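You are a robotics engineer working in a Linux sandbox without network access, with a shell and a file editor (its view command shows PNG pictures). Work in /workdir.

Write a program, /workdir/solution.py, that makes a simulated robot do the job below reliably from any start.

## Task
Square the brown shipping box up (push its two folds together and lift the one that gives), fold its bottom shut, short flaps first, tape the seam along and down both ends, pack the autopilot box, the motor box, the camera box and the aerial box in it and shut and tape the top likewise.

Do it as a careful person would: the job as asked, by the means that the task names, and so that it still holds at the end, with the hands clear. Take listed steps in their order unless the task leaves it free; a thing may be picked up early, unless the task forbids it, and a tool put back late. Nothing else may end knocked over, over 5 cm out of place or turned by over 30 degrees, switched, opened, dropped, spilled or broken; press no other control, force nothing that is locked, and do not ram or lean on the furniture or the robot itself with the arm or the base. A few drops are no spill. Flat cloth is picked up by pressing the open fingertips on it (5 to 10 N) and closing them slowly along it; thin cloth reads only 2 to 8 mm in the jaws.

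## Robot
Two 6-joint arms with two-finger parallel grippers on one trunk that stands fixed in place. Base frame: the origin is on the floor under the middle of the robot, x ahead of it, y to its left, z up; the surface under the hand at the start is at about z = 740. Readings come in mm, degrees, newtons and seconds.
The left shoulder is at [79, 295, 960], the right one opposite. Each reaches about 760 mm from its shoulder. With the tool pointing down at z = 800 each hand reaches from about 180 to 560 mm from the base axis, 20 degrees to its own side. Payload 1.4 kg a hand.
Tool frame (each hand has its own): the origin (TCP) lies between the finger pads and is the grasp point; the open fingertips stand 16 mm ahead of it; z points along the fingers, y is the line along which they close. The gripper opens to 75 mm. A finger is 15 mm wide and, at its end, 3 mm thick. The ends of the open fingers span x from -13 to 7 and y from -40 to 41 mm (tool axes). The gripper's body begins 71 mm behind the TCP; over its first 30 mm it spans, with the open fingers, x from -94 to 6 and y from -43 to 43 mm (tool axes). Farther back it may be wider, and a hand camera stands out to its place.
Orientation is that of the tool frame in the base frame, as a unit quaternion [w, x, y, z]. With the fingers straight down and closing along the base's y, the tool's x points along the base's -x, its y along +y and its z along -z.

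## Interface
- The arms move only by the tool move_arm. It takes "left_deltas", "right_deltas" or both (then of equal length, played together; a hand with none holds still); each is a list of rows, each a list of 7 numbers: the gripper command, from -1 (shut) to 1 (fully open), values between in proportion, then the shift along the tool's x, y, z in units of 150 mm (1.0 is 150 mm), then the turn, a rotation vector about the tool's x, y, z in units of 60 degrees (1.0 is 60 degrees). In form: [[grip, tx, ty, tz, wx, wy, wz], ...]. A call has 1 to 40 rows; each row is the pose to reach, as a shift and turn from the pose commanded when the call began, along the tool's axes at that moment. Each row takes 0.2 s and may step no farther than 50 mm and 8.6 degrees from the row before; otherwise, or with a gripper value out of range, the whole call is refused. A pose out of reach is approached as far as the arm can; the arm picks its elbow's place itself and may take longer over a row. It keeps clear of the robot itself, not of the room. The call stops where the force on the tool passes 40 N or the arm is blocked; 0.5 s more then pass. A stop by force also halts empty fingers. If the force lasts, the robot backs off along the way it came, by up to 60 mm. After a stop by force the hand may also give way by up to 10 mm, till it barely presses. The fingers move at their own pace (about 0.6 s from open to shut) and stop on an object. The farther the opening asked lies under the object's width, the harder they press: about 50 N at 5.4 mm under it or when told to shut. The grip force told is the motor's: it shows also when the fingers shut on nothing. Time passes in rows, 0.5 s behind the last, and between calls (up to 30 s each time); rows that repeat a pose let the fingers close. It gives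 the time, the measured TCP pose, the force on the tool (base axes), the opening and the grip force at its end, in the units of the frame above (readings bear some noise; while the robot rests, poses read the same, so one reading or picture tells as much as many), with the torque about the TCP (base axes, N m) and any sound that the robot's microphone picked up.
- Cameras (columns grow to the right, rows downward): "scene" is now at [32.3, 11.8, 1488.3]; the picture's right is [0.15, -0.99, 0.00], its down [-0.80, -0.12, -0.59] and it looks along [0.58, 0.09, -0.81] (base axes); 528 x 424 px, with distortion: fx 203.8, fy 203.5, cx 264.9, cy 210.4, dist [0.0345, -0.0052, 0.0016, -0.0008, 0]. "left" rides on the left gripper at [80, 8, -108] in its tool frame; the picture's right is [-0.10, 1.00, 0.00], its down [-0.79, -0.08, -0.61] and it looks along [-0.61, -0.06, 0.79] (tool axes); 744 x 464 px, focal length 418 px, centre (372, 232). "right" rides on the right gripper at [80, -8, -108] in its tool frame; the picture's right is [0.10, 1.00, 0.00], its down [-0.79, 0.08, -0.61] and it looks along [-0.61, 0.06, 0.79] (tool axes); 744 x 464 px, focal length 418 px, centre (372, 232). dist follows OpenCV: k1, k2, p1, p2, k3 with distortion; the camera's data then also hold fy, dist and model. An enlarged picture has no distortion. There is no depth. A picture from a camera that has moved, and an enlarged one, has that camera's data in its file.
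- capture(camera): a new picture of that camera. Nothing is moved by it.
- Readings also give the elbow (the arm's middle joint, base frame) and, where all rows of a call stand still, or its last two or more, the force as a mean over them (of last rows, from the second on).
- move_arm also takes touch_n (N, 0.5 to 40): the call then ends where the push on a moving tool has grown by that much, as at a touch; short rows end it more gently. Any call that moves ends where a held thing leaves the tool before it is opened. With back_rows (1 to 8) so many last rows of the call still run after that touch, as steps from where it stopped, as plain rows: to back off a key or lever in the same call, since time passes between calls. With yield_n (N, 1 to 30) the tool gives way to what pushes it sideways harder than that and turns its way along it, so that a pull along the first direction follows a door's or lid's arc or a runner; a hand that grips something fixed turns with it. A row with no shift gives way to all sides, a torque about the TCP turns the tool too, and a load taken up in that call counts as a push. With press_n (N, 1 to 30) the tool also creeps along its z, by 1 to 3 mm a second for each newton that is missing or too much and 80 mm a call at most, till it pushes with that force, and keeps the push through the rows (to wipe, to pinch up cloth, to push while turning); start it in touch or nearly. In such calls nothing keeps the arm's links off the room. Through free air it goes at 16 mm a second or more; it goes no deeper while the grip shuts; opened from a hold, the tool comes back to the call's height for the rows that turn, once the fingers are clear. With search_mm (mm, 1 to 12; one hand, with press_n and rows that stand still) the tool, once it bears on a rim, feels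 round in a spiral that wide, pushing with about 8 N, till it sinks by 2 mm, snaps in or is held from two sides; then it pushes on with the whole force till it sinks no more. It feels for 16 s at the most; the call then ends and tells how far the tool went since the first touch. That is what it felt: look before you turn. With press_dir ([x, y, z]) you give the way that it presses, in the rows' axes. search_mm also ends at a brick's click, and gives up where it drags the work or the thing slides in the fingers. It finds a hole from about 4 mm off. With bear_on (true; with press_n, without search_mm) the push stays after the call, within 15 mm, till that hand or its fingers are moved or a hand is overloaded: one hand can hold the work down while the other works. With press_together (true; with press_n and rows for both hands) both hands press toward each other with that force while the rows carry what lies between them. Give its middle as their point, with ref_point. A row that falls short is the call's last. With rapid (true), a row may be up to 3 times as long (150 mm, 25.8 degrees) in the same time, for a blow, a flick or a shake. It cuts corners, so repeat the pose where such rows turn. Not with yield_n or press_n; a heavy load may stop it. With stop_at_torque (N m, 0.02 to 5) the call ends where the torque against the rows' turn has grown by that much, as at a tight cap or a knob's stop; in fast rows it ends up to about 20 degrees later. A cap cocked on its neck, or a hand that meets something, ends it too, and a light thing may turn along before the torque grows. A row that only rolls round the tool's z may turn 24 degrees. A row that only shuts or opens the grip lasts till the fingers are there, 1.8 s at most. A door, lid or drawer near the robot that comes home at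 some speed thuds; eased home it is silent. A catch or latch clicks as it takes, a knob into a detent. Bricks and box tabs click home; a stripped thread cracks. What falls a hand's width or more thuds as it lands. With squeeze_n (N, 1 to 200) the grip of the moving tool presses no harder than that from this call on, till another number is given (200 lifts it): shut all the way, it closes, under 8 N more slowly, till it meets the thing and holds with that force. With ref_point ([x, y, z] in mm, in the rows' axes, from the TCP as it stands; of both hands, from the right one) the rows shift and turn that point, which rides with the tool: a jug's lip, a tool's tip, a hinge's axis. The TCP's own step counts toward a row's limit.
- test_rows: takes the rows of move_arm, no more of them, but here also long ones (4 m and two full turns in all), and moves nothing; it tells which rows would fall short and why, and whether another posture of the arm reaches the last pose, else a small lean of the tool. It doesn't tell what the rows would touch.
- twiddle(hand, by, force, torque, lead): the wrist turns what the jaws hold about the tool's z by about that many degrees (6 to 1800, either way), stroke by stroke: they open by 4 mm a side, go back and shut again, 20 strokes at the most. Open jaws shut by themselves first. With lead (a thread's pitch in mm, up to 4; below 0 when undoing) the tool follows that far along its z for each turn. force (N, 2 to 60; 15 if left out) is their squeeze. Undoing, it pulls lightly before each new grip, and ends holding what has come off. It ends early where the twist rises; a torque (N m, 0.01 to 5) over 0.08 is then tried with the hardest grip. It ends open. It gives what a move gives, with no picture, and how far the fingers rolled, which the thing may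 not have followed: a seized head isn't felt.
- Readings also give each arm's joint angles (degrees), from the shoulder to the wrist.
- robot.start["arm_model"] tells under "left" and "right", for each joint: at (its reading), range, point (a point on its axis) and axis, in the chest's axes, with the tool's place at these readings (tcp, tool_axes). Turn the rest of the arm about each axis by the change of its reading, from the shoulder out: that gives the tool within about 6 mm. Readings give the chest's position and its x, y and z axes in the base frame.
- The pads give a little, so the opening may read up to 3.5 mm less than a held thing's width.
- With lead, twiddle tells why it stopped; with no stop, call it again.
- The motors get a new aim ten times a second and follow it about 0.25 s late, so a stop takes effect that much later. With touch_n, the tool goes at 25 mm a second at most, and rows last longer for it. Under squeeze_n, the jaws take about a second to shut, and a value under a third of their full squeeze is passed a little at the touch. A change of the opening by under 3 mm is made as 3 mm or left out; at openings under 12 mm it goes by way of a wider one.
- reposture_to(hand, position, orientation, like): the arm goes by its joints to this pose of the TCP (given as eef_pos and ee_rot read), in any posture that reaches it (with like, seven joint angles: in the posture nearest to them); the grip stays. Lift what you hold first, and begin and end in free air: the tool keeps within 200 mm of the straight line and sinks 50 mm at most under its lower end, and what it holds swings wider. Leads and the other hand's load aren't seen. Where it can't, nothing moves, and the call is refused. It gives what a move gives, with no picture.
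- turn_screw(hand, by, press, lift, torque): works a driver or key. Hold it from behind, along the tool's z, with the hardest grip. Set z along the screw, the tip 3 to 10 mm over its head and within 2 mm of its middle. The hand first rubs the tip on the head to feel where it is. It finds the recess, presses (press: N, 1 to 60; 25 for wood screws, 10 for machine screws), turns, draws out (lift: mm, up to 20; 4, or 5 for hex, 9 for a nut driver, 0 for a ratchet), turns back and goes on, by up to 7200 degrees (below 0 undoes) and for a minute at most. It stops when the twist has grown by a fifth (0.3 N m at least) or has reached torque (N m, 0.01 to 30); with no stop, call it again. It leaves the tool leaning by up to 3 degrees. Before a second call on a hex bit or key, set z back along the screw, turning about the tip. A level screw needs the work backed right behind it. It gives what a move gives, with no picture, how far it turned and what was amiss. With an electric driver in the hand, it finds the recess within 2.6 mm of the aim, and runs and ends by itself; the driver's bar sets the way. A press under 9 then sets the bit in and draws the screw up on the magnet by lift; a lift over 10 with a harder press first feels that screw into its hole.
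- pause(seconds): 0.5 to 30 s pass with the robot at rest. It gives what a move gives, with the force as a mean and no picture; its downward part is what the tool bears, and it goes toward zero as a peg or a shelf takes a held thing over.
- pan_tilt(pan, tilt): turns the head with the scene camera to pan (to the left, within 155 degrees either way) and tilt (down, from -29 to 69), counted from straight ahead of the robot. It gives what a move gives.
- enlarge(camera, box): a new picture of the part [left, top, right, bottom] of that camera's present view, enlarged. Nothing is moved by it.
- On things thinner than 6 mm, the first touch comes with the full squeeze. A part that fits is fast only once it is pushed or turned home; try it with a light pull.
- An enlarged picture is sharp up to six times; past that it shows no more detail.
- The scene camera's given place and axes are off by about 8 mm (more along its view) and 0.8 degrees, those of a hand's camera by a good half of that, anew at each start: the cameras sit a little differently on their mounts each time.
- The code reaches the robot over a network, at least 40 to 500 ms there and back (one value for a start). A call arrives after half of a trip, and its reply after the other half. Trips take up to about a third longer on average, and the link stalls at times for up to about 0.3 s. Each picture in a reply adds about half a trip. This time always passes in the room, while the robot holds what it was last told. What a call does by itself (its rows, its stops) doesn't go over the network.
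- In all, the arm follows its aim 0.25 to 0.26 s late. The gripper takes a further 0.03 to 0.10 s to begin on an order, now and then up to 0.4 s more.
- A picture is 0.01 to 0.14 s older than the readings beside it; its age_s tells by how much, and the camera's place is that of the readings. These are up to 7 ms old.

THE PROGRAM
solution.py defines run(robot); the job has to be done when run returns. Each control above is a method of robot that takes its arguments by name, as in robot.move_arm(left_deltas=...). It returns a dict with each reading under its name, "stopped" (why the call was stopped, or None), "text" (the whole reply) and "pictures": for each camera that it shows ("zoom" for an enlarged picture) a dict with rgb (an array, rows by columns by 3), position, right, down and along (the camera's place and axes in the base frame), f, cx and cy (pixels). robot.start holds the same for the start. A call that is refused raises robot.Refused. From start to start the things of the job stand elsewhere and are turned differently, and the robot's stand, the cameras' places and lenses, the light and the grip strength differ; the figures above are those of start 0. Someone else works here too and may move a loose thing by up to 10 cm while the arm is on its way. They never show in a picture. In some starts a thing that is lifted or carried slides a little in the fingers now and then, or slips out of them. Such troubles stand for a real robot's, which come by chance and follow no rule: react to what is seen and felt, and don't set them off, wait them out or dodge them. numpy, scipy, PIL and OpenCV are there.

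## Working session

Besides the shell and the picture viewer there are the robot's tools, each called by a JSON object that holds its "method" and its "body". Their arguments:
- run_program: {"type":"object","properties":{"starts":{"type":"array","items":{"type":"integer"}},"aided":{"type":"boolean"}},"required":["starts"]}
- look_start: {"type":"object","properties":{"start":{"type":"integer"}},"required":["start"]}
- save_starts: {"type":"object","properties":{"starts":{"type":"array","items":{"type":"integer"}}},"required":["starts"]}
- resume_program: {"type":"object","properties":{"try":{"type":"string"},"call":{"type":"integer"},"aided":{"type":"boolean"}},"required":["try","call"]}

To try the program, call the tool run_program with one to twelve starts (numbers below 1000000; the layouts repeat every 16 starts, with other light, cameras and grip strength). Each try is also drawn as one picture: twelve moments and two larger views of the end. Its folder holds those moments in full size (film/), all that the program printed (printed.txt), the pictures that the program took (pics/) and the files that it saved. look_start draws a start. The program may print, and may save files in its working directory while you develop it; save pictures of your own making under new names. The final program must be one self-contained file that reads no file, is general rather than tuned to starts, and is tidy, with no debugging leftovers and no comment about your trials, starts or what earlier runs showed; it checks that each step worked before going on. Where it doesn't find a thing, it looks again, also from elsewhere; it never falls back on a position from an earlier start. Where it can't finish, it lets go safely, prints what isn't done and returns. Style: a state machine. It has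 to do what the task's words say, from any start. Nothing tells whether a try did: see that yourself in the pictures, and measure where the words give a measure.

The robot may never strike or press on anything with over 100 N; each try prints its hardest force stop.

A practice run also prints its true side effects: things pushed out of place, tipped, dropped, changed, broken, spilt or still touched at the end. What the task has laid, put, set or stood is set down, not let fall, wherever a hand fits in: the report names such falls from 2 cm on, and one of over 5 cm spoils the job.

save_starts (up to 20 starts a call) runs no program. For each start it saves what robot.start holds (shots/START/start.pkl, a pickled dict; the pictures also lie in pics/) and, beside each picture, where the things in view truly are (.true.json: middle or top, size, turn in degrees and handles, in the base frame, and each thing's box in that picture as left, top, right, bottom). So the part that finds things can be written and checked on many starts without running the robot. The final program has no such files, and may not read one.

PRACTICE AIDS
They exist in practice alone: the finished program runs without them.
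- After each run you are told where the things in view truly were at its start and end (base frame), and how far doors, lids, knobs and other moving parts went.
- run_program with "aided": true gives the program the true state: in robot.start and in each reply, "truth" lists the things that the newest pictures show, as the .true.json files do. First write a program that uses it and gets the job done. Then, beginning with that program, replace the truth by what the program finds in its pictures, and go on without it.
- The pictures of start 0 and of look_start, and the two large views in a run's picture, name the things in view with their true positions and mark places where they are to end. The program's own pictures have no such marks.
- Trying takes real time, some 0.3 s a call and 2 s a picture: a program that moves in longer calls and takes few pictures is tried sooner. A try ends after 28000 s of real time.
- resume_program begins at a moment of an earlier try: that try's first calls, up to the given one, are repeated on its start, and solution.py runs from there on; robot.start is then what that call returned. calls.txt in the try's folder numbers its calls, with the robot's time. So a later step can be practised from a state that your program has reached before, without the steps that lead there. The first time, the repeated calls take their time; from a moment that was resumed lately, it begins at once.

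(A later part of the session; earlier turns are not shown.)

```bash
cd /workdir; cat src/b_eye.py
```

```text
# ---------------------------------------------------------------- the things of the job

LENGTH, WIDTH, WALL, FLAP, CARD = 220.0, 150.0, 101.0, 76.0, 3.5
ITEMS = {'autopilot': ('blue', (95, 54, 30)), 'motor': ('red', (53, 53, 40)),
         'camera': ('yellow', (65, 45, 35)), 'aerial': ('green', (85, 36, 30))}
ROLL, HANDLE, ROLLER = vec(37, 8, 0), vec(-45, -17, 0), vec(142, -51, 0)
GUN_MIDDLE = 29.0


def tube(place, shear, far):
    """The box on a long wall, whose middle is the place: its end walls raised by `shear`, its far flaps `far` long."""
    lower = corners((-LENGTH / 2, LENGTH / 2), (2 - WALL / 2 - FLAP, WALL / 2 + far - 2), (1,))
    return [place.all(np.r_[lower, lower + (WIDTH * cos(shear), 0, WIDTH * sin(shear) + CARD)])]


def carton(place, rim, short=0.0, right=0.0, left=0.0):
    """The box standing with its rim at this height, its short and its two long upper flaps turned in by these angles."""
    u, v, flap = LENGTH / 2, WIDTH / 2, FLAP - 2
    solids = [corners((-u, u), (-v, v), (0, rim))]
    for s, long in ((1, left), (-1, right)):
        solids.append(np.r_[corners((s * u,), (4 - v, v - 4), (rim - CARD,)),
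                            corners((s * (u - flap * sin(short)),), (4 - v, v - 4), (rim - CARD + flap * cos(short),))])
        solids.append(np.r_[corners((4 - u, u - 4), (s * v,), (rim,)),
                            corners((4 - u, u - 4), (s * (v - flap * sin(long)),), (rim + flap * cos(long),))])
    return [place.all(solid) for solid in solids]


def cuboid(place, length, width, height):
    return [place.all(corners((-length / 2, length / 2), (-width / 2, width / 2), (0, height)))]


def gun(place):
    roll = [ROLL + (54.5 * cos(a), 54.5 * sin(a), z) for a in range(0, 360, 20) for z in (5, 53)]
    return [place.all(np.array(roll)), place.all(corners((-153, -23), (-28, -6), (4, 36)))]


class Thing:
    """A thing on the table, whose outline is shape(place, *form).

    Its misses count the tries to take it from where it lies. Its doubt holds the forms that it may have since it was touched."""

    def __init__(self, name, colour, shape, form=(), *other_forms):
        self.name, self.colour, self.shape, self.form, self.forms = name, colour, shape, form, (form,) + other_forms
        self.place, self.misses, self.doubt = None, 0, ()

    @property
    def period(self):
        """The turn after which it looks the same."""
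        if self.shape is cuboid and self.form[0] == self.form[1]:
            return 90
        return 180 if self.shape in (cuboid, carton) else 360

    def tipped(self):
        return self.form != self.forms[0]

    def solids(self, place=None):
        return self.shape(place or self.place, *self.form)

    def block(self, place=None):
        return Block(place or self.place, self.solids(place))

    def footprint(self, place, finger_room):
        """Points all over the ground that a small box takes up, with room for the fingers."""
        sizes = self.form[0] + finger_room * 0.7, self.form[1] + finger_room * 2
        return place.all(corners(*(np.linspace(-size / 2, size / 2, 6) for size in sizes), (1,)))

    def reform(self, index, value):
        self.form = self.form[:index] + (value,) + self.form[index + 1:]


def small_box(name):
    """A small box that lies flat. If it falls, it may come to stand on a side or an end."""
    colour, (length, width, height) = ITEMS[name]
    standing = {form for form in ((length, height, width), (width, height, length)) if form[2] > height + 8}
    return Thing(name, colour, cuboid, (length, width, height), *sorted(standing))


# ---------------------------------------------------------------- pictures

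def tints(rgb):
    """Redness, yellowness and lightness of each pixel, as logarithms."""
    logs = np.log(cv2.GaussianBlur(np.asarray(rgb, np.float32), (0, 0), 0.8) + 6)
    return np.dstack([logs[..., 0] - logs[..., 1], logs[..., 1] - logs[..., 2], logs.mean(axis=2)])


def grown(mask, pixels):
    return cv2.distanceTransform(np.uint8(~mask), cv2.DIST_L2, 5) <= pixels


def opened(mask, pixels):
    """The parts of a mask into which a disc of this radius fits."""
    return grown(~grown(~mask, pixels), pixels)


def hulls(mask, pixels):
    """The convex hulls of a mask's patches, taking together those that lie within twice this distance."""
    count, labels = cv2.connectedComponents(np.uint8(grown(mask, pixels)))
    filled = np.zeros(mask.shape, np.uint8)
    for patch in range(1, count):
        cv2.fillConvexPoly(filled, cv2.convexHull(cv2.findNonZero(np.uint8(mask & (labels == patch)))), 1)
    return filled > 0


def table_tint(picture):
    """The commonest light colour where a picture looks at the middle of the table."""
    view = View(picture, 0)
    spots = np.int32(view.pixels(corners(range(330, 720, 14), range(-680, 400, 14), (TABLE,))))
    spots = spots[np.all((spots >= 0) & (spots < view.light.shape[::-1]), axis=1)]
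    pixels = tints(picture['rgb'])[spots[:, 1], spots[:, 0]]
    pixels = pixels[(pixels[:, 2] > 4.2) & (pixels[:, 1] > 0.03)]
    if not len(pixels):
        raise Trouble('the table is not to be seen')
    alike = np.linalg.norm(pixels[:, None, :2] - pixels[:, :2], axis=2) < 0.04
    return np.median(pixels[alike[alike.sum(axis=1).argmax()]], axis=0)


class View:
    """An undistorted picture with its camera's place, and its pixels sorted by colour."""

    def __init__(self, picture, table, shift=(0, 0, 0), twist=np.eye(3)):
        self.origin = vec(*picture['position']) + shift
        self.axes = twist @ np.column_stack([picture['right'], picture['down'], picture['along']])
        self.f, self.centre = picture['f'], vec(picture['cx'], picture['cy'])
        red, yellow, self.light = np.moveaxis(tints(picture['rgb']) - table, 2, 0)
        self.warmth, self.hidden = red + yellow, np.zeros(red.shape, bool)
        self.colour = {'blue': yellow < -0.45, 'green': (red < -0.35) & (yellow > -0.45),
                       'red': (red > 0.4) & (yellow < 0.2), 'yellow': (yellow > 0.55) & (red < 0.19),
                       'orange': (yellow > 0.38) & (red > 0.19),
                       'brown': (self.warmth > 0.14) & (red > 0.04) & (red < 0.4) & (yellow > 0.02) & (yellow < 0.38),
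                       'beige': (np.hypot(red, yellow) < 0.1) & (self.light > -0.7)}
        self.tinge = {'blue': yellow < -0.3, 'green': (red - 0.35 * yellow < -0.17) & (yellow > -0.25),
                      'red': (red - 0.6 * yellow > 0.23) & (yellow < 0.2), 'yellow': (yellow > 0.32) & (red < yellow / 2.2)}
        self.colour['dark'] = (self.light < -0.6) & (np.abs(self.warmth + 0.15) < 0.25)

    def pixels(self, points):
        seen = (points - self.origin) @ self.axes
        return self.centre + self.f * seen[..., :2] / np.maximum(seen[..., 2:], 20.0)

    def on_level(self, pixel, z):
        ray = self.axes @ np.r_[(pixel - self.centre) / self.f, 1]
        return self.origin + ray * (z - self.origin[2]) / ray[2]

    def scale(self, point):
        """Pixels to a millimetre at a point."""
        return self.f / max((point - self.origin) @ self.axes[:, 2], 20.0)

    def sample(self, image, points):
        where = self.pixels(points).astype(np.float32)
        return cv2.remap(image.astype(np.float32), where[..., 0], where[..., 1], cv2.INTER_LINEAR)

    def cover(self, solids):
        mask = np.zeros(self.light.shape, np.uint8)
        for solid in solids:
            cv2.fillConvexPoly(mask, cv2.convexHull(np.int32(self.pixels(solid) * 16)), 1, shift=4)
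        return mask

    def hide_arms(self, hands):
        mask = self.hidden.astype(np.uint8)
        for h in hands:
            joints = forward(h.side, h.q + h.zero)[2][1:5] + h.offset
            for a, b, radius in zip(joints, joints[1:], (62, 56, 45)):
                ends = [tuple(int(v) for v in self.pixels(p)) for p in (a, b)]
                cv2.line(mask, *ends, 1, int(2 * radius * max(self.scale(a), self.scale(b))))
        self.hidden = mask > 0

    def hide(self, solids, margin):
        size = 2 * int(margin * self.scale(solids[0][0])) + 1
        self.hidden = self.hidden | (cv2.dilate(self.cover(solids), np.ones((size, size), np.uint8)) > 0)

    def any(self, *colours):
        return np.any([self.colour[c] for c in colours], axis=0)

    def votes(self, colour, scale):
        """For each pixel, how far it speaks for (up to 1) or against (down to -1) a thing of this colour."""
        if colour == 'brown':
            votes = np.where(self.any('brown', 'orange'), 1.0, np.where(self.any('dark', *self.tinge), 0.0, -1.0))
        elif colour == 'orange':
            votes = np.where(self.any('orange', 'red'), 1.0, np.where(self.any('dark'), 0.0, -1.0))
        else:
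            own = opened(self.tinge[colour] & ~self.hidden, 1) & grown(opened(self.any(colour), 1), 25 * scale)
            label = (self.warmth < -0.13) & ~own
            label &= grown(own, 14 * scale) & ~grown(opened(label, 11 * scale), 3 * scale)
            votes = np.where(label, 0.7, -0.3)
            votes = np.where(self.any('beige', *(c for c in self.tinge if c != colour)), -1.0, votes)
            votes = np.where(self.any('dark'), 0.0, votes)
            votes = np.where(hulls(own, 6 * scale), 1.0, votes)
        return (votes * ~self.hidden).astype(np.float32)

    def fit(self, votes, shape, guess, steps):
        """The numbers for which the outline of shape(*numbers) takes in the most votes, by a pattern search."""
        def score(numbers):
            mask = self.cover(shape(*numbers))
            return cv2.mean(votes, mask)[0] * cv2.countNonZero(mask)

        best = vec(*guess)
        top, moves = score(best), [move for move in np.diag(vec(*steps)) if move.any()]
        moves += [a + s * b for i, a in enumerate(moves) for b in moves[:i] for s in (1, -1)]
        for size in (1, 0.5, 0.25, 0.12, 0.06):
            for _ in range(15):
                before = top
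                for trial in (s * size * move for move in moves for s in (1, -1)):
                    value = score(best + trial)
                    if value > top:
                        best, top = best + trial, value
                if top == before:
                    break
        return best, top

    def agreement(self, votes, solids):
        """How well an outline suits the votes, from 0 to 1: full inside, empty just outside, and mostly in sight."""
        inside = self.cover(solids)
        rim = int(2 * max(3, 8 * self.scale(solids[0].mean(axis=0))) + 1)
        around = cv2.dilate(inside, np.ones((rim, rim), np.uint8)) > inside
        inner = (inside > 0) & ~(cv2.erode(inside, np.ones((rim, rim), np.uint8)) > 0)
        good = np.sum(votes[inner] > 0) + np.sum(votes[around] < 0)
        bad = np.sum(votes[inner] < -0.5) + np.sum(votes[around] > 0)
        return good / max(good + bad, 0.4 * (inner.sum() + around.sum()), 1)

    def find(self, thing, seeds, loose=()):
        """The best fit of a thing from these places, with steps `loose` for its form: (agreement, place, form)."""
        def shape(x, y, yaw, *form):
            return thing.shape(Place(x, y, yaw), *form)

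        if not seeds:
            return 0.0, None, None
        votes = self.votes(thing.colour, self.scale(seeds[0].p))
        steps = (14, 14, 8) + (loose or (0,) * len(thing.form))
        fits = [self.fit(votes, shape, (s.x, s.y, s.yaw, *form), steps) for s, form in product(seeds, thing.doubt or [thing.form])]
        best = max(fits, key=lambda fit: fit[1] * (1.11 if tuple(fit[0][3:]) == thing.forms[0] and thing.doubt else 1))[0]
        return self.agreement(votes, shape(*best)), Place(*best[:3]), tuple(best[3:])

    def blobs(self, colour, z, least):
        """The middles, at height z, of the patches of a colour that are over `least` mm2, largest first."""
        mask = cv2.morphologyEx((self.colour[colour] & ~self.hidden).astype(np.uint8), cv2.MORPH_CLOSE, np.ones((3, 3)))
        _, _, stats, middles = cv2.connectedComponentsWithStats(mask)
        points = [self.on_level(m, z) for m in middles[1:]]
        found = [(area / self.scale(p) ** 2, p) for area, p in zip(stats[1:, cv2.CC_STAT_AREA], points)]
        found.sort(key=lambda blob: -blob[0])
        return [p for area, p in found if area > least and 130 < p[0] < 850 and abs(p[1]) < 850]

    def patches(self, mask):
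        """The outlines of a mask's larger patches, as they would lie on the table."""
        outlines = cv2.findContours(mask.astype(np.uint8), cv2.RETR_EXTERNAL, cv2.CHAIN_APPROX_SIMPLE)[0]
        return [np.array([self.on_level(pixel, TABLE) for pixel in cv2.convexHull(outline)[:, 0]])
                for outline in outlines if 25 < cv2.contourArea(outline) < 1500]

    def fingertip(self, hand):
        """The pixel where the shut fingers of a hand end, or None."""
        tip, along = hand.point(), hand.R[:, 2]
        guess, scale = self.pixels(tip), self.scale(tip)
        ahead = unit(self.pixels(tip + along) - guess)
        grey = ((self.light < -0.45) & (self.warmth < 0.0) & (self.warmth > -0.5)).astype(np.uint8)
        labels = cv2.connectedComponents(cv2.morphologyEx(grey, cv2.MORPH_OPEN, np.ones((2, 2))))[1]
        root = labels[self.cover([hand.p + corners((-40, 0), (-12, 12), (-70, -45)) @ hand.R.T]) > 0]
        if not root.any():
            return None
        spots = np.argwhere(labels == np.bincount(root[root > 0]).argmax())[:, ::-1] - 0.5
        spots = spots[np.linalg.norm(spots - guess, axis=1) < 62 * scale]
        if len(spots) < 50:
            return None
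        reach = spots @ ahead
        end = spots[reach > reach.max() - 2.0 * scale]
        pointed = np.ptp(end @ (ahead[1], -ahead[0])) < 20 * scale and np.linalg.norm(end.mean(axis=0) - guess) < 48 * scale
        return end.mean(axis=0) + ahead * scale if pointed else None


USUAL_ERRORS = np.r_[5, 5, 6, 0.5, 0.5, 0.5, [0.6, 0.7, 0.7, 3, 2.3, 1.8, 2, 3, 2] * 2]


class Eye:
    """Takes pictures, and corrects the scene camera's place by where it has seen the fingertips."""

    def __init__(self, robot, hands):
        self.robot, self.hands = robot, hands
        self.shift, self.twist, self.tints, self.whole = np.zeros(3), np.eye(3), {}, None

    def turn(self, pan, tilt):
        """Turns the head to where it stays, and learns how the table looks to the cameras."""
        self.robot.pan_tilt(pan=pan, tilt=tilt)
        pictures = {camera: self.robot.capture(camera=camera)['pictures'][camera] for camera in ('scene', 'left')}
        self.tints = self.tints or {camera: table_tint(picture) for camera, picture in pictures.items()}
        self.whole = View(pictures['scene'], self.tints['scene'])

    def look(self, points, margin):
        """An enlarged scene picture that holds these points."""
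        spots = self.whole.pixels(np.atleast_2d(points))
        size = vec(*self.whole.light.shape[::-1])
        room = margin * self.whole.scale(np.atleast_2d(points).mean(axis=0))
        half = size * min(np.max((np.ptp(spots, axis=0) / 2 + room) / size), 0.5)
        middle = np.clip((spots.min(axis=0) + spots.max(axis=0)) / 2, half, size - half)
        reply = self.robot.enlarge(camera='scene', box=[int(v) for v in np.r_[middle - half, middle + half]])
        view = View(reply['pictures']['zoom'], self.tints['scene'], self.shift, self.twist)
        view.hide_arms(self.hands)
        return view

    def from_hand(self, hand):
        picture = self.robot.capture(camera=hand.name)['pictures'][hand.name]
        twist, lens = hand.R @ hand.reading[1].T, vec(*picture['position'])
        return View(picture, self.tints[hand.name], hand.p + twist @ (lens - hand.reading[0]) - lens, twist)

    def calibrate(self, sightings):
        """Fits the errors of the camera's place and of the arms' joints to sightings (view, hand, joint angles, pixel).

        An arm's readings are taken to be nearly right where its tool points down, straight ahead of the shoulder."""
        def arm(x, hand):
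            zero, rest = np.split(x[6:].reshape(2, 9)[self.hands.index(hand)], [6])
            ahead = vec(400, 300 * hand.side, 800)
            return zero, rest + ahead - forward(hand.side, inverse(hand.side, ahead, DOWN)[0] + zero)[0]

        def misses(x):
            twist, arms = Rot.from_rotvec(np.radians(x[3:6])).as_matrix(), {h: arm(x, h) for h in self.hands}
            errors = []
            for view, hand, q, pixel in sightings:
                p, R = forward(hand.side, q + arms[hand][0])[:2]
                seen = (p + R @ (1, 2 * hand.side, 15) + arms[hand][1] - view.origin - x[:3]) @ twist @ view.axes
                errors.append((seen[:2] - (pixel - view.centre) * seen[2] / view.f) / 1.5)
            return np.r_[np.ravel([e / (1 + e @ e / 4) ** 0.3 for e in errors]), x / USUAL_ERRORS]

        x = least_squares(misses, np.zeros(24)).x
        self.shift, self.twist = x[:3], Rot.from_rotvec(np.radians(x[3:6])).as_matrix()
        for hand in self.hands:
            hand.adjust(*arm(x, hand))
```

```bash
cd /workdir; sed -n 1,290p src/c_job.py
```

```text
# ---------------------------------------------------------------- the job

HEAD = -12, 57
WORKSPACE = corners((200, 760), (-760, 480), (TABLE,))
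PARKED = {LEFT: vec(-62, -10, 110, 70, 90, 0), RIGHT: vec(-85, -10, 110, 70, 90, 0)}
ASIDE = {LEFT: vec(-25, -8, 104, 66, 90, 0), RIGHT: vec(-25, -8, 104, 66, 90, 0)}
# Where the fingertips are shown to the scene camera (x, y, z), and how (heading, tilt, roll).
SHOWN = ((420, 110, 970, -90, 40, -90), (420, 200, 830, -90, 40, -90), (330, 400, 900, -30, 60, -90),
         (510, 110, 830, -60, 60, -90), (330, 110, 900, -60, 75, -90), (420, 300, 970, -30, 90, 0),
         (330, 110, 970, -90, 60, 0), (510, 110, 900, -90, 60, 0))
PLATE = Block(Place(0, 0, 0), [corners((0, 172), (-400, 400), (TABLE, 857))])
STANDING = Place(418, -25, -90)
SURE, LIKELY = 0.7, 0.58
GENTLE, FIRM, PINNING = 16, 200, 7.0
GUN_REST = Place(460, -480, 55).moved(*-HANDLE[:2])
# The jaws in the axes of the gun: as it is taken for taping, as it then hangs in them, and as it can be carried.
TAKEN, HUNG = lean(0, 12) @ rz(180), lean(0, 17) @ rz(180)
CARRYING = lean(0, 25), lean(0, 31), lean(0, 37), TAKEN
# The roller's push, how far the upright gun gives way to it, and the length of tape that one rip unwinds.
ROLLING, GIVE, RIP = 8.5, 10.0, 18.6
RIM = {'bottom': WALL + FLAP, 'top': WALL + CARD}
# Where each small box goes (along and across the big one), how the tool tilts and leans, and where along it it is held.
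PACKING = {'autopilot': (-47, 40, -3, 17, 33), 'motor': (-11, -40, 6, -15, 16),
           'camera': (64, -44, 22, -17, -20), 'aerial': (58, 46, 19, 15, -20)}


def crease(angle):
    """The moment (N mm) that holds a short flap at an angle."""
    return np.interp(angle, [0, 22, 60, 95, 160], [50, 140, 210, 220, 240])


class Stretch:
    """A way of the roller over a face of the box, counted from the middle of its top, and the gun's pitch along it."""

    def __init__(self, start, ahead, inward, length, pitches, force=ROLLING, beside=(-8, 8, -16, 16, -24, 24)):
        self.start, self.ahead, self.inward = vec(*start), vec(*ahead), vec(*inward)
        self.length, self.pitches, self.force, self.beside = length, pitches, force, beside

    def spot(self, along, off=0.0):
        pitch = np.interp(along, (self.length / 2, self.length), self.pitches)
        return self.start + along * self.ahead - off * self.inward, pitch


BRINK = Stretch((85, -55, 12), (-1, 0, 0), -UP, 10, (85, 85))
FAR_WALL = Stretch((125.5, 0, -46), UP, (-1, 0, 0), 38, (85, 85), beside=(8, 16, -8, 24, -16, 32, -24, 40))
SEAM = Stretch((103, 0, 12), (-1, -0.05, 0), -UP, 215, (85, 30))
NEAR_WALL = Stretch((-116, -12, -13), -UP, (1, 0, 0), 33, (32, 36), force=7.0)


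class Grasp:
    """How the jaws sit on a small box, in that box's axes."""

    def __init__(self, item, turn, tilt, side=0.0, along=0.0):
        self.R = lean(turn, tilt, side)
        self.width, self.skew = item.form[1], 24 * abs(sin(side))
        self.point = rz(turn) @ (along, 0, max(item.form[2] - 10.0, 22.0))
        self.wide, self.way_out = gap(self.width + 32), UP * 50

    def aim(self, place, grip):
        return Aim(place.at(*self.point), place.R @ self.R, grip)

    def above(self, place, grip):
        return self.aim(place, grip).shifted(place.R @ self.way_out)

    def toppling(self, item, side):
        """The grasp as a standing box leans to one side and is about to fall flat, in the axes that it will have then."""
        grasp, (length, width, height) = copy(self), item.form
        axes, roll = rz(90 * (height > length)), rx(52 * side)
        grasp.R, grasp.wide, grasp.way_out = axes @ roll @ self.R, gap(width + 16), axes @ (0, -45 * side, 25)
        grasp.point = axes @ (roll @ (self.point + (0, side * width / 2, 0)) + (0, side * height / 2, 5))
        return grasp

    def holds(self, hand):
        return self.width - 10 < hand.width < self.width + self.skew + 5

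    def bulk(self, item):
        radius = min(item.form) / 2
        spots = corners(*((radius - size / 2, size / 2 - radius) for size in item.form)) + UP * item.form[2] / 2
        return np.c_[(spots - self.point) @ self.R, np.full(len(spots), radius + 3)]


class Job:
    """The state machine: each state does one step, checks it, and names the next state."""

    def __init__(self, robot):
        self.rig = Rig(robot)
        self.left, self.right = self.hands = self.rig.hands
        self.eye = Eye(robot, self.hands)
        self.box = Thing('shipping box', 'brown', tube, (2.0, FLAP))
        self.gun = Thing('tape gun', 'orange', gun)
        self.loose = [small_box(name) for name in ITEMS]
        self.end, self.stretch, self.whole = 'bottom', None, False
        self.roller = self.pin = None
        self.force = self.drift = self.steer = self.yielded = self.rolled = self.ripped_at = self.rips = 0
        self.decoys = self.ground = self.station = self.packing = self.taping = self.gun_home = None
        self.held = self.grasp = self.gun_jaws = None

    # ------------------------------------------------------------ moving about and looking

    def blocks(self, *but):
        things = [t for t in [self.box, self.gun] + self.loose if t.place and t not in but and t is not self.held]
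        return [thing.block() for thing in things]

    def travel(self, aims, *but):
        self.rig.travel(aims, self.blocks(*but))

    @staticmethod
    def choose(options, moves):
        """The first option whose moves (aims by hand) are well within reach, else the one that is most nearly so."""
        return max(options, key=lambda option: min(4, *(h.leeway(aim) for aims in moves(option) for h, aim in aims.items())))

    def withdraw(self, hands, postures):
        self.travel({h: h.posed(postures[h.side]) for h in hands})
        for h in hands:
            self.rig.resync(h)

    def stand_aside(self, *hands):
        self.withdraw(hands or self.hands, ASIDE)

    def park(self, *hands):
        self.withdraw(hands or self.hands, PARKED)

    def look_for(self, thing, points, margin):
        """A picture in which the tape gun and other things whose colours would mislead are blanked out."""
        view = self.eye.look(points, margin)
        if self.gun.place and self.gun is not thing and self.gun is not self.held:
            view.hide(self.gun.solids(), 10)
        if self.decoys and thing in (self.box, self.gun):
            view.hide(self.decoys, 3)
        return view

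    def glance(self, thing, loose=(), lead=-1.0, least=SURE):
        """Looks for a thing round its last place, and notes a place that suits it well, and better by `lead`."""
        last = thing.place
        view = self.look_for(thing, np.concatenate(thing.solids()), 115)
        fit = view.find(thing, [last] + self.seeds(thing, view) if thing.doubt else [last], loose)
        if not thing.doubt and (fit[0] < 0.8 or not fit[1].near(last, 20, 12)):
            other = view.find(thing, self.seeds(thing, view), loose)
            fit = other if other[0] > fit[0] + 0.06 else fit
        found = fit[0] >= max(least, view.agreement(view.votes(thing.colour, view.scale(last.p)), thing.solids()) + lead)
        if found:
            self.note(thing, *fit[1:])
        return found

    @staticmethod
    def seeds(thing, view):
        """Places from which to fit a thing: on each patch of its colour, turned every way."""
        middle = np.concatenate(thing.solids(Place(0, 0, 0))).mean(axis=0)
        spots = view.blobs(thing.colour, middle[2], 8000 if thing.colour == 'brown' else 150)[:3]
        return [Place(*spot[:2], yaw).moved(*-middle[:2]) for spot in spots for yaw in range(0, max(thing.period, 180), 45)]

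    @staticmethod
    def note(thing, place, form):
        last = thing.place or place
        if thing.shape is tube and form[1] == FLAP:
            if abs(wrap(place.yaw - last.yaw)) > 90:
                place, form = place.moved(0, 0, 180), (180 - form[0], FLAP)
            if form[0] > 135:
                place, form = place.moved(WIDTH * cos(form[0]), 0), (180 - form[0], FLAP)
        thing.form, thing.misses = form, thing.misses * place.near(last, 15, 360)
        thing.place = Place(place.x, place.y, last.yaw + wrap(place.yaw - last.yaw, thing.period))

    def search(self, thing, view, loose=()):
        """Looks for a thing in a picture of the whole table, and then closely."""
        seeds = self.seeds(thing, view)
        for least, seed in product((SURE, LIKELY), seeds[::max(thing.period, 180) // 45]):
            near = [s for s in seeds if s.near(seed, 250 if thing is self.box else 120, 360)]
            self.note(thing, *view.find(thing, near, loose)[1:])
            if self.glance(thing, loose, least=least):
                return True
        return False

    def locate(self, thing, loose=()):
        """Finds a thing anew: near its last place, else all over the table with the arms out of the way."""
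        if not (thing.place and self.glance(thing, loose)):
            self.park()
            if not self.search(thing, self.look_for(thing, WORKSPACE, 0), loose):
                raise Trouble('the %s is not to be seen' % thing.name)
        thing.doubt = ()
        return thing.place

    def find_box(self, loose=()):
        self.stand_aside()
        return self.locate(self.box, loose)

    def recognise(self, *outlines):
        """Gives the shipping box that of these outlines (shape, form) which suits it best, and finds its place."""
        self.stand_aside()
        view, fits = self.look_for(self.box, np.concatenate(self.box.solids()), 150), []
        for shape, form in outlines:
            box = Thing(self.box.name, 'brown', shape, form)
            box.place = self.box.place
            seeds = [seed for seed in self.seeds(box, view) if abs(wrap(seed.yaw - box.place.yaw)) < 50]
            fits.append((view.find(box, seeds + [box.place]), box))
        log('   outlines', [round(f[0][0], 2) for f in fits])
        fit, self.box = max(fits, key=lambda pair: pair[0][0] - (abs(wrap(pair[0][1].yaw - pair[1].place.yaw, 180)) > 45) / 5)
        self.note(self.box, *fit[1:])
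        self.locate(self.box, (8, 0) if self.box.shape is tube else ())

    def approach(self, thing, aims):
        """Takes hands next to a thing, and makes sure that it has not been moved meanwhile."""
        self.travel(aims)
        was = thing.place
        if self.glance(thing, lead=0.1) and not thing.place.near(was, 18, 8):
            raise Moved('the %s has been moved' % thing.name)
        thing.place = was

    def sight(self, item):
        """Where a small box lies, going by the camera of the left hand over it as well."""
        agreement, place, _ = self.eye.from_hand(self.left).find(item, [item.place])
        item.misses, item.doubt = item.misses + 1, item.forms
        if agreement < 0.6 or not place.near(item.place, 24, 360):
            raise Moved('the %s box is no longer where it was' % item.name)
        return item.place.toward(place, 0.6 * place.near(item.place, 24, 14))

    def sight_held(self, item, grasp):
        """How far the small box in the left hand is off its aim, as the scene camera sees it."""
        aim = self.left.aim
        solid = aim.p + (item.solids(Place(0, 0, 0))[0] - UP * TABLE - grasp.point) @ grasp.R @ aim.R.T
        middle = Place(*solid.mean(axis=0)[:2], 0)
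        held = Thing(item.name, item.colour, lambda place: [solid + place.p - middle.p])
        agreement, place, _ = self.look_for(item, solid, 70).find(held, [middle])
        log('   held', round(agreement, 2), place.p - middle.p, DEV['truth'].get(item.name + ' box', {}).get('centre', 0) - solid.mean(axis=0))
        return (place.p - middle.p) * (agreement > 0.6 and place.near(middle, 35, 360))

    def on_table(self, place, length, width):
        """The share of a rectangle that lies on bare table, or on things that will have gone."""
        spots = corners(np.linspace(-length / 2, length / 2, 9), np.linspace(-width / 2, width / 2, 9), (0,))
        cells = np.int32((place.all(spots)[:, :2] + (0, 1000)) / 5)
        return self.ground[tuple(np.clip(cells, 0, np.array(self.ground.shape) - 1).T)].mean()

    # ------------------------------------------------------------ getting ready

    def calibrate(self):
        """Shows the fingertips to the scene camera, to learn the errors of its place and of the arms' joints."""
        self.eye.turn(*HEAD)
        sightings = []
        unknown = [Block(Place(0, 0, 0), [corners((x, 900), (-900, 900), (TABLE, TABLE + z))]) for x, z in ((150, 62), (575, 230))]
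        for x, y, z, heading, tilt, roll in SHOWN:
            self.rig.travel({h: point_aim(vec(x, y * h.side - 40, z), lean(heading * h.side, tilt) @ rz(roll * h.side))
                             for h in self.hands}, unknown)
            for h in self.hands:
                view = self.eye.look(h.point(), 130)
                pixel = view.fingertip(h)
                if pixel is not None:
                    sightings.append((view, h, h.q, pixel))
        self.eye.calibrate(sightings)
        return 'survey'

    def survey(self):
        """Finds every thing and the free table, and chooses where to work."""
        self.park()
        self.locate(self.gun)
        view = self.look_for(self.box, WORKSPACE, 0)
        for thing in [self.box] + self.loose:
            if not self.search(thing, view):
                self.locate(thing)
        self.tell_ends()
        self.gun_home = self.gun.place
        cells = grid(range(0, 1000, 5), range(-1000, 1000, 5), TABLE)
        ground = view.sample(view.any('beige'), cells) > 0.5
        things = cv2.dilate(view.cover([s for t in [self.box] + self.loose for s in t.solids()]), np.ones((9, 9), np.uint8))
        self.ground = cv2.medianBlur((ground | (view.sample(things, cells) > 0.5)).astype(np.uint8), 5)
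        self.decoys = view.patches(view.any('brown', 'orange') & ~view.hidden & (things == 0))
        x = max((458, 468, 448), key=lambda x: round(self.on_table(Place(x, -125, -90), 400, 284), 2))
        self.station = Place(x, -50, -90)
        self.taping = {'bottom': Place(min(x, 460), -50, -34), 'top': Place(min(x, 460), -115, -36)}
        self.packing = max(Place(390, 15, -90), Place(398, 22, -90), key=lambda place: self.on_table(place, 227, 157))
        return 'clear'

    def tell_ends(self):
        """The slots between the flat box's upper flaps lie nearer to its left fold, which tells its ends apart."""
        view = self.eye.look(self.box.solids()[0], 20)

        def darkness(place):
            light = view.sample(view.light, place.all(grid(range(15, 66), np.r_[-112:-65, 65:112], 7)))
            return np.mean(np.median(light, axis=0) - light.min(axis=0))

        self.box.place = max(self.box.place, self.box.place.moved(WIDTH, 0, 180), key=darkness)

    # ------------------------------------------------------------ carrying the small boxes

    def lane(self):
        """The room that the shipping box and the hands round it will need."""
        steps = [self.box.place.moved(75, 0).toward(self.station.moved(75, 0), s).moved(-75, 0) for s in np.linspace(0, 1, 7)]
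        work = Block(Place(0, 0, 0), [corners((150, 600), (-330, 150), (TABLE, TABLE + 250))])
        return [work] + [self.box.block(place) for place in steps]
```

```bash
cd /workdir; sed -n 291,570p src/c_job.py
```

```text
    def packing_block(self):
        return Block(self.packing, [self.packing.all(corners((-124, 124), (-92, 92), (0, RIM['top'] + FLAP + 8)))])

    def fits(self, grasp, place, blocks):
        """Whether the left hand can come down on a small box at a place, and go up again."""
        down = grasp.aim(place, grasp.wide)
        aims = down, grasp.above(place, grasp.wide)
        return (self.left.leeway(*aims) > 2.5 and (down.p + down.R @ LENS)[2] > TABLE + 34
                and all(np.all(self.left.room(aim, blocks + [PLATE])[1:] > 2) for aim in aims))

    def grasps(self, item, place, blocks):
        """The grasps that the left hand can take on a small box, the straightest first."""
        options = product(range(0, 360, item.period), (0, 15, -15, 30, 42, 50), (0, 8, -8, 16, -16))
        for option in sorted(options, key=lambda o: abs(o[1]) / 5 + abs(o[2])):
            if self.fits(Grasp(item, *option), place, blocks):
                yield Grasp(item, *option)

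    def packing_grasp(self, item, place, blocks):
        _, _, tilt, _, along = PACKING[item.name]
        grasps = [Grasp(item, turn, tilt, 0, along) for turn in range(0, 360, item.period)]
        return next((g for g in grasps if self.fits(g, place, blocks + [self.packing_block()])), None)

    def spots(self, item, keep_off, others):
        """Free places for a small box, with room for the fingers; first those from which it can be packed at once."""
        def awkwardness(place):
            inland = roomy and self.on_table(place, item.form[0] + 110, item.form[1] + 110)
            return place.x + abs(place.y - 265) / 2 + (place.yaw + 90) / 6 - 250 * inland

        roomy, second = self.on_table(Place(470, 370, 0), 220, 100) > 0.95, []
        blocks, margins = [t.block() for t in others], [Block(t.place, [t.footprint(t.place, 33)]) for t in others]
        places = [Place(x, y, yaw) for x in range(280, 680, 10) for y in range(140, 420, 15) for yaw in (-90, 0)]
        for place in sorted(places, key=awkwardness):
            bare, wide = item.footprint(place, 0), item.footprint(place, 33)
            if (all(block.distance(bare).min() > 20 for block in keep_off) and all(m.distance(bare).min() > 0 for m in margins)
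                    and all(block.distance(wide).min() > 0 for block in blocks)
                    and self.on_table(place, item.form[0] + 36, item.form[1] + 36) == 1):
                if self.packing_grasp(item, place, blocks):
                    yield place
                else:
                    second.append(place)
        yield from (place for place in second[::5] if next(self.grasps(item, place, blocks + [self.packing_block()]), None))

    def make_room(self, item):
        """Shifts another small box if that leaves one a place to be packed from. Tells whether it did."""
        flat, keep_off, others = small_box(item.name), [self.box.block()], [t for t in self.loose if t is not item]
        free, best = (next(self.spots(flat, keep_off, things), None) for things in (others, []))
        if not best or free and self.packing_grasp(flat, free, self.blocks(item)):
            return False
        room = Block(best, [flat.footprint(best, 33)])
        return any(self.shift(t, keep_off + [room]) for t in others if room.distance(t.footprint(self.locate(t), 20)).min() == 0)

    def shift(self, item, keep_off):
        """Carries a small box to a free place and lays it flat there. Tells whether there was a way."""
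        flat, blocks, places = small_box(item.name), self.blocks(item), []
        spots = self.spots(flat, keep_off, [t for t in self.loose if t is not item])
        grasps = list(islice(self.grasps(item, item.place, blocks), 3 * item.misses, 3 * item.misses + 6))
        ways = [(g, g.toppling(item, side)) for g in grasps for side in (1, -1)] if item.tipped() else list(zip(grasps, grasps))
        for count in (6, 400):
            places += [spot.moved(0, 0, turn) for spot in islice(spots, count) for turn in range(0, 360, flat.period)]
            for (grasp, laying), place in product(ways, places):
                if self.fits(laying, place, blocks):
                    self.pick(item, grasp)
                    self.put(item, laying, place)
                    item.doubt, item.form = item.forms * item.tipped(), flat.form
                    return True
        return False

    def fetch(self, item):
        """Drags a small box under a fingertip to where it can be grasped. Tells whether there was a way."""
        h, rig, blocks, top = self.left, self.rig, self.blocks(item), item.form[2]

        def tip(place, share, z, press=0.0, pull=0.0):
            point = place.at(0, 0, top + z) + way * share - 6 * unit(way)
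            return point_aim(point, lean(h.azimuth(point), tilt) @ rz(roll), SHUT, pull * unit(way) - UP * press)

        for length, turn in product((70, 110), (0, 25, -25, 50, -50, 90, -90, 135, -135, 180)):
            way = rz(h.azimuth(item.place.p) + turn) @ (-length, 0, 0)
            path = [Place(*(item.place.p + way * share)[:2], item.place.yaw) for share in (0.25, 0.5, 0.75, 1)]
            outlines = np.concatenate([item.solids(place)[0] for place in path])
            if (all(block.distance(outlines).min() > 6 for block in blocks) and self.on_table(path[-1], 110, 110) > 0.9
                    and next(self.grasps(item, path[-1], blocks), None)):
                for tilt, roll in product((10, 25, 40, 50, 58), (0, -90)):
                    aims = [tip(item.place, share, z) for share in (0, 1) for z in (0, 40)]
                    if h.leeway(*aims) > 4 and all(np.all(h.room(aim, blocks) > 8) for aim in aims):
                        self.travel({h: aims[1]})
                        rig.settle(h, tries=1)
                        place = self.sight(item)
                        rig.do({h: tip(place, 0, 14)}, Leg({h: tip(place, 0, -4, 1.5)}, step=5))
                        level = h.point()[2] - TABLE - top
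                        rig.do({h: tip(place, 0, level, 4)}, Leg({h: tip(place, 1, level, 4, 1.5)}, step=12),
                               Leg({h: tip(place, 1, level)}, rows=2), {h: tip(place, 1, 40)})
                        item.place, item.misses = path[-1], 0
                        return True
        return False

    def pick(self, item, grasp):
        h, rig = self.left, self.rig
        self.travel({h: grasp.above(item.place, grasp.wide)})
        rig.settle(h, tries=1)
        down = grasp.aim(self.sight(item), grasp.wide)
        rig.do({h: down.shifted(UP * 36)}, Leg({h: down}, step=12))
        rig.settle(h, tries=2)
        if h.error()[2] < 9:
            rig.do(Leg({h: Aim(grip=SHUT)}, rows=6), squeeze_n=GENTLE)
        if not grasp.holds(h):
            item.doubt = tuple(form for form in item.forms if -5 < h.width - form[1] < 3) or item.forms
            rig.do(Leg({h: Aim(grip=1.0)}, rows=3), {h: down.shifted(UP * 50, 1.0)}, squeeze_n=FIRM)
            raise Trouble('the %s box was missed' % item.name)
        self.held, self.grasp, item.misses = item, grasp, 0
        h.bear(1.2, bulk=grasp.bulk(item))
        rig.do(Leg({h: down.shifted(UP * 50, SHUT)}, step=20))

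    def put(self, item, grasp, place):
        h, rig = self.left, self.rig
        down, wide = grasp.aim(place, SHUT), min(gap(grasp.width + 24), grasp.wide)
        self.travel({h: grasp.above(place, SHUT)})
        rig.do(Leg({h: down.shifted(UP * 10)}, step=16), Leg({h: down.shifted(-UP * 2)}, step=6))
        h.bear()
        item.place, self.held = place, None
        rig.do(Leg({h: Aim(grip=wide)}, rows=3), Leg({h: grasp.above(place, wide)}, step=15), squeeze_n=FIRM)

    def clear(self):
        """Takes the small boxes that are in the way to the left of the table."""
        lane = self.lane()
        self.park(self.left)
        for item in self.loose:
            self.locate(item)
        in_way = [item for item in self.loose
                  if min(block.distance(item.solids()[0]).min() for block in lane) < 12
                  or not (self.packing_grasp(item, item.place, []) or next(self.grasps(item, item.place, [self.packing_block()]), None))]
        if not in_way:
            return 'drag'
        in_way.sort(key=lambda item: -item.place.y)
        if not (any(self.shift(item, lane) for item in in_way) or any(self.fetch(item) for item in in_way)):
            raise Trouble('the %s box cannot be moved out of the way' % in_way[0].name)
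        return 'clear'

    # ------------------------------------------------------------ squaring the box up

    def drag(self):
        """Slides the flat box to the station under the fingertips, stroke by stroke."""
        place = self.find_box()
        if place.near(self.station, 11, 3):
            return 'square'
        start, goal = place.moved(75, 0), self.station.moved(75, 0)
        end = start.toward(goal, min(1.0, 48 / max(abs(wrap(goal.yaw - start.yaw)), 1)))
        holds = self.drag_holds(start, end)
        if not holds:
            end = Place(*start.toward(goal, 0.7).p[:2], start.yaw)
            holds = self.drag_holds(start, end, alone=True)
        if not holds:
            raise Trouble('the flat box is out of reach')

        def tips(share, height, press=0.0, pull=0.0):
            aims = {}
            for h, (spot, tilt) in holds.items():
                tip, way = start.toward(end, share).at(*spot, height), end.at(*spot, 0) - start.at(*spot, 0)
                push = pull * way / max(np.linalg.norm(way), 12) - UP * press
                aims[h] = point_aim(tip, lean(h.azimuth(tip), tilt), SHUT, push)
            return aims

        self.approach(self.box, tips(0, 45))
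        self.rig.do(tips(0, 22), Leg(tips(0, 7), step=5), Leg(tips(0, 7, 5), rows=3),
                    *(Leg(tips(share, 7, 5, 3), step=16) for share in (0.15, 0.4, 0.7, 1)), Leg(tips(1, 7, 5, 3), rows=2),
                    Leg(tips(1, 7, 5), rows=1), Leg(tips(1, 10), rows=2), tips(1, 50))
        self.box.place = end.moved(-75, 0)
        return 'drag'

    def drag_holds(self, start, end, alone=False):
        """Where on the flat box, and how tilted, the fingers are to press."""
        def holds(h, spots):
            for spot in spots:
                tips = [place.at(*spot, z) for place in (start, end) for z in (7, 50)]
                tilts = [t for t in (5, 15, 25, 35, 43) if h.leeway(*(point_aim(p, lean(h.azimuth(p), t)) for p in tips)) > 4]
                if tilts:
                    yield spot, tilts[0], vec(tips[0][1], tips[2][1])

        if alone:
            options = [{h: hold[:2]} for h in self.hands for hold in holds(h, [(0, 0), (40, 0), (-40, 0)])]
            return min(options, key=lambda o: sum(tilt + abs(spot[0]) for spot, tilt in o.values()), default=None)
        spots = list(product((-140, -80, 0, 80, 140), (-90, 0, 90)))
        pairs = [(a, b) for a, b in product(holds(self.left, spots), holds(self.right, spots)) if min(a[2] - b[2]) > 150]
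        best = min(pairs, key=lambda p: p[0][1] + p[1][1] + np.linalg.norm(np.add(p[0][0], p[1][0])) / 4, default=None)
        return best and {self.left: best[0][:2], self.right: best[1][:2]}

    def raising(self, place, shear, force, across_box=0.0):
        """The right fingertip's aim as it pushes the lying box's right wall up to an angle."""
        along, across = vec(cos(shear), 0, sin(shear)), vec(-sin(shear), 0, cos(shear))
        if shear <= 90:
            tip, push = WIDTH * along + (4, 0, -np.interp(shear, [10, 90], [4, 18])), vec(-force, 0, 0)
        else:
            tip, push = 130 * along - 4 * across, force * across
        R = place.R @ ry(np.interp(shear, [30, 100], [-3, 10])) @ rz(90) @ DOWN
        return point_aim(place.at(*tip + (113, across_box, 0)), R, SHUT, place.R @ push)

    def square(self):
        """Pushes the flat box's two folds together and lifts the right one, till its walls stand."""
        left, right, rig = self.left, self.right, self.rig
        place = self.box.place.moved(0, -4)
        tool = {left: place.R @ ry(-33) @ rz(90) @ DOWN, right: place.R @ ry(-3) @ rz(90) @ DOWN}
        level = {left: 0.0, right: 0.0}

        def tip(h, u, z, push=(0, 0, 0)):
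            return point_aim(place.at(u, 0, z + level[h]), tool[h], SHUT, place.R @ push)

        def squeeze(force, z):
            return Leg({left: tip(left, -113, 0, (0.7 * force, 0, -6 - 0.3 * force)),
                        right: tip(right, 263, z, (-force, 0, 0))}, step=12)

        def arc(shear, force):
            return Leg({left: tip(left, -113, 0, (0.7 * force, 0, -min(6, 2 + force) - 0.3 * force)),
                        right: self.raising(place, shear, force)}, step=15)

        self.approach(self.box, {left: tip(left, -127, 40), right: tip(right, 284, 40)})
        rig.do({left: tip(left, -127, 14), right: tip(right, 284, 14)})
        rig.settle(left, right)
        rig.do(Leg({left: tip(left, -127, -3, (0, 0, -6)), right: tip(right, 284, -3, (0, 0, -5))}, step=4))
        level.update({h: np.clip(h.point()[2] - TABLE, -10, 10) for h in self.hands})
        place = place.moved(place.local(left.point())[0] + 113, 0)
        rig.do({right: tip(right, 296, 6)}, Leg({right: tip(right, 263, 4, (-2, 0, 0))}, step=8), squeeze(4, 3), squeeze(8, 2))
        flat = np.linalg.norm(left.point() - right.point())
        rig.do(squeeze(12, 16))
        for lift in (24, 28):
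            rig.do(squeeze(26, lift), Leg(squeeze(26, lift + 3).aims, rows=2))
            rig.do(arc(14, 16), arc(22, 12), arc(35, 8))
            log('   span', flat - np.linalg.norm(left.point() - right.point()))
            if np.linalg.norm(left.point() - right.point()) < flat - 10:
                rig.do(arc(55, 5), arc(75, 3), arc(90, 2), arc(98, 2))
                rig.wait(3)
                rig.do(arc(75, 0), arc(55, 0), arc(35, 0))
                break
            rig.do(arc(20, 8), squeeze(8, 5))
        rig.do(Leg({h: h.aim.shifted(0) for h in self.hands}, rows=2),
               {left: tip(left, -140, 60), right: right.aim.shifted(place.R @ (30, 0, 20))})
        self.box.place, self.box.form = place.moved(0, 4), (45.0, FLAP)
        return 'check_square'

    def check_square(self):
        self.recognise(*((tube, (shear, FLAP)) for shear in (2.0, 25.0, 45.0, 70.0, 90.0)))
        shear = self.box.form[0]
        if shear < 14:
            self.box.form = (2.0, FLAP)
            return 'drag'
        return 'overbend' if shear < 84 else 'stand'

    def overbend(self):
        """Pins the box by a flap and bends its walls far over, so that they spring back to square."""
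        left, right, rig = self.left, self.right, self.rig
        place, shear = self.box.place, self.box.form[0]
        tool = lean(place.yaw + 75, 47) @ rz(78)

        def pin(v, z, force=0.0):
            return {left: point_aim(place.at(5, v, z), tool, SHUT, -UP * force)}

        def push(angle, force, step):
            return Leg({right: self.raising(place, angle, force, -25)}, step=step)

        self.approach(self.box, {**pin(-140, 50), right: push(shear, 0, 0).aims[right].shifted(place.R @ (28, 0, 0))})
        rig.do(pin(-105, 18))
        rig.settle(left, right)
        rig.do(Leg(pin(-105, -4, 2), step=5))
        level = left.point()[2] - TABLE
        rig.do(pin(-105, level, 9))
        for _ in range(2 if shear < 70 else 1):
            rig.do(*(push(angle, 2, 15) for angle in np.linspace(shear, 130, 5)), push(140, 6, 10))
            rig.wait(4)
            snap()
            rig.do(*(push(angle, 0, 22) for angle in (120, 100, 75)))
            shear = 80
        rig.do(Leg(pin(-105, level + 3), rows=2), pin(-115, 24),
               {**pin(-150, 50), right: right.aim.shifted(place.R @ (25, 0, 15))})
        self.box.form = (88.0, FLAP)
        return 'check_square'
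```

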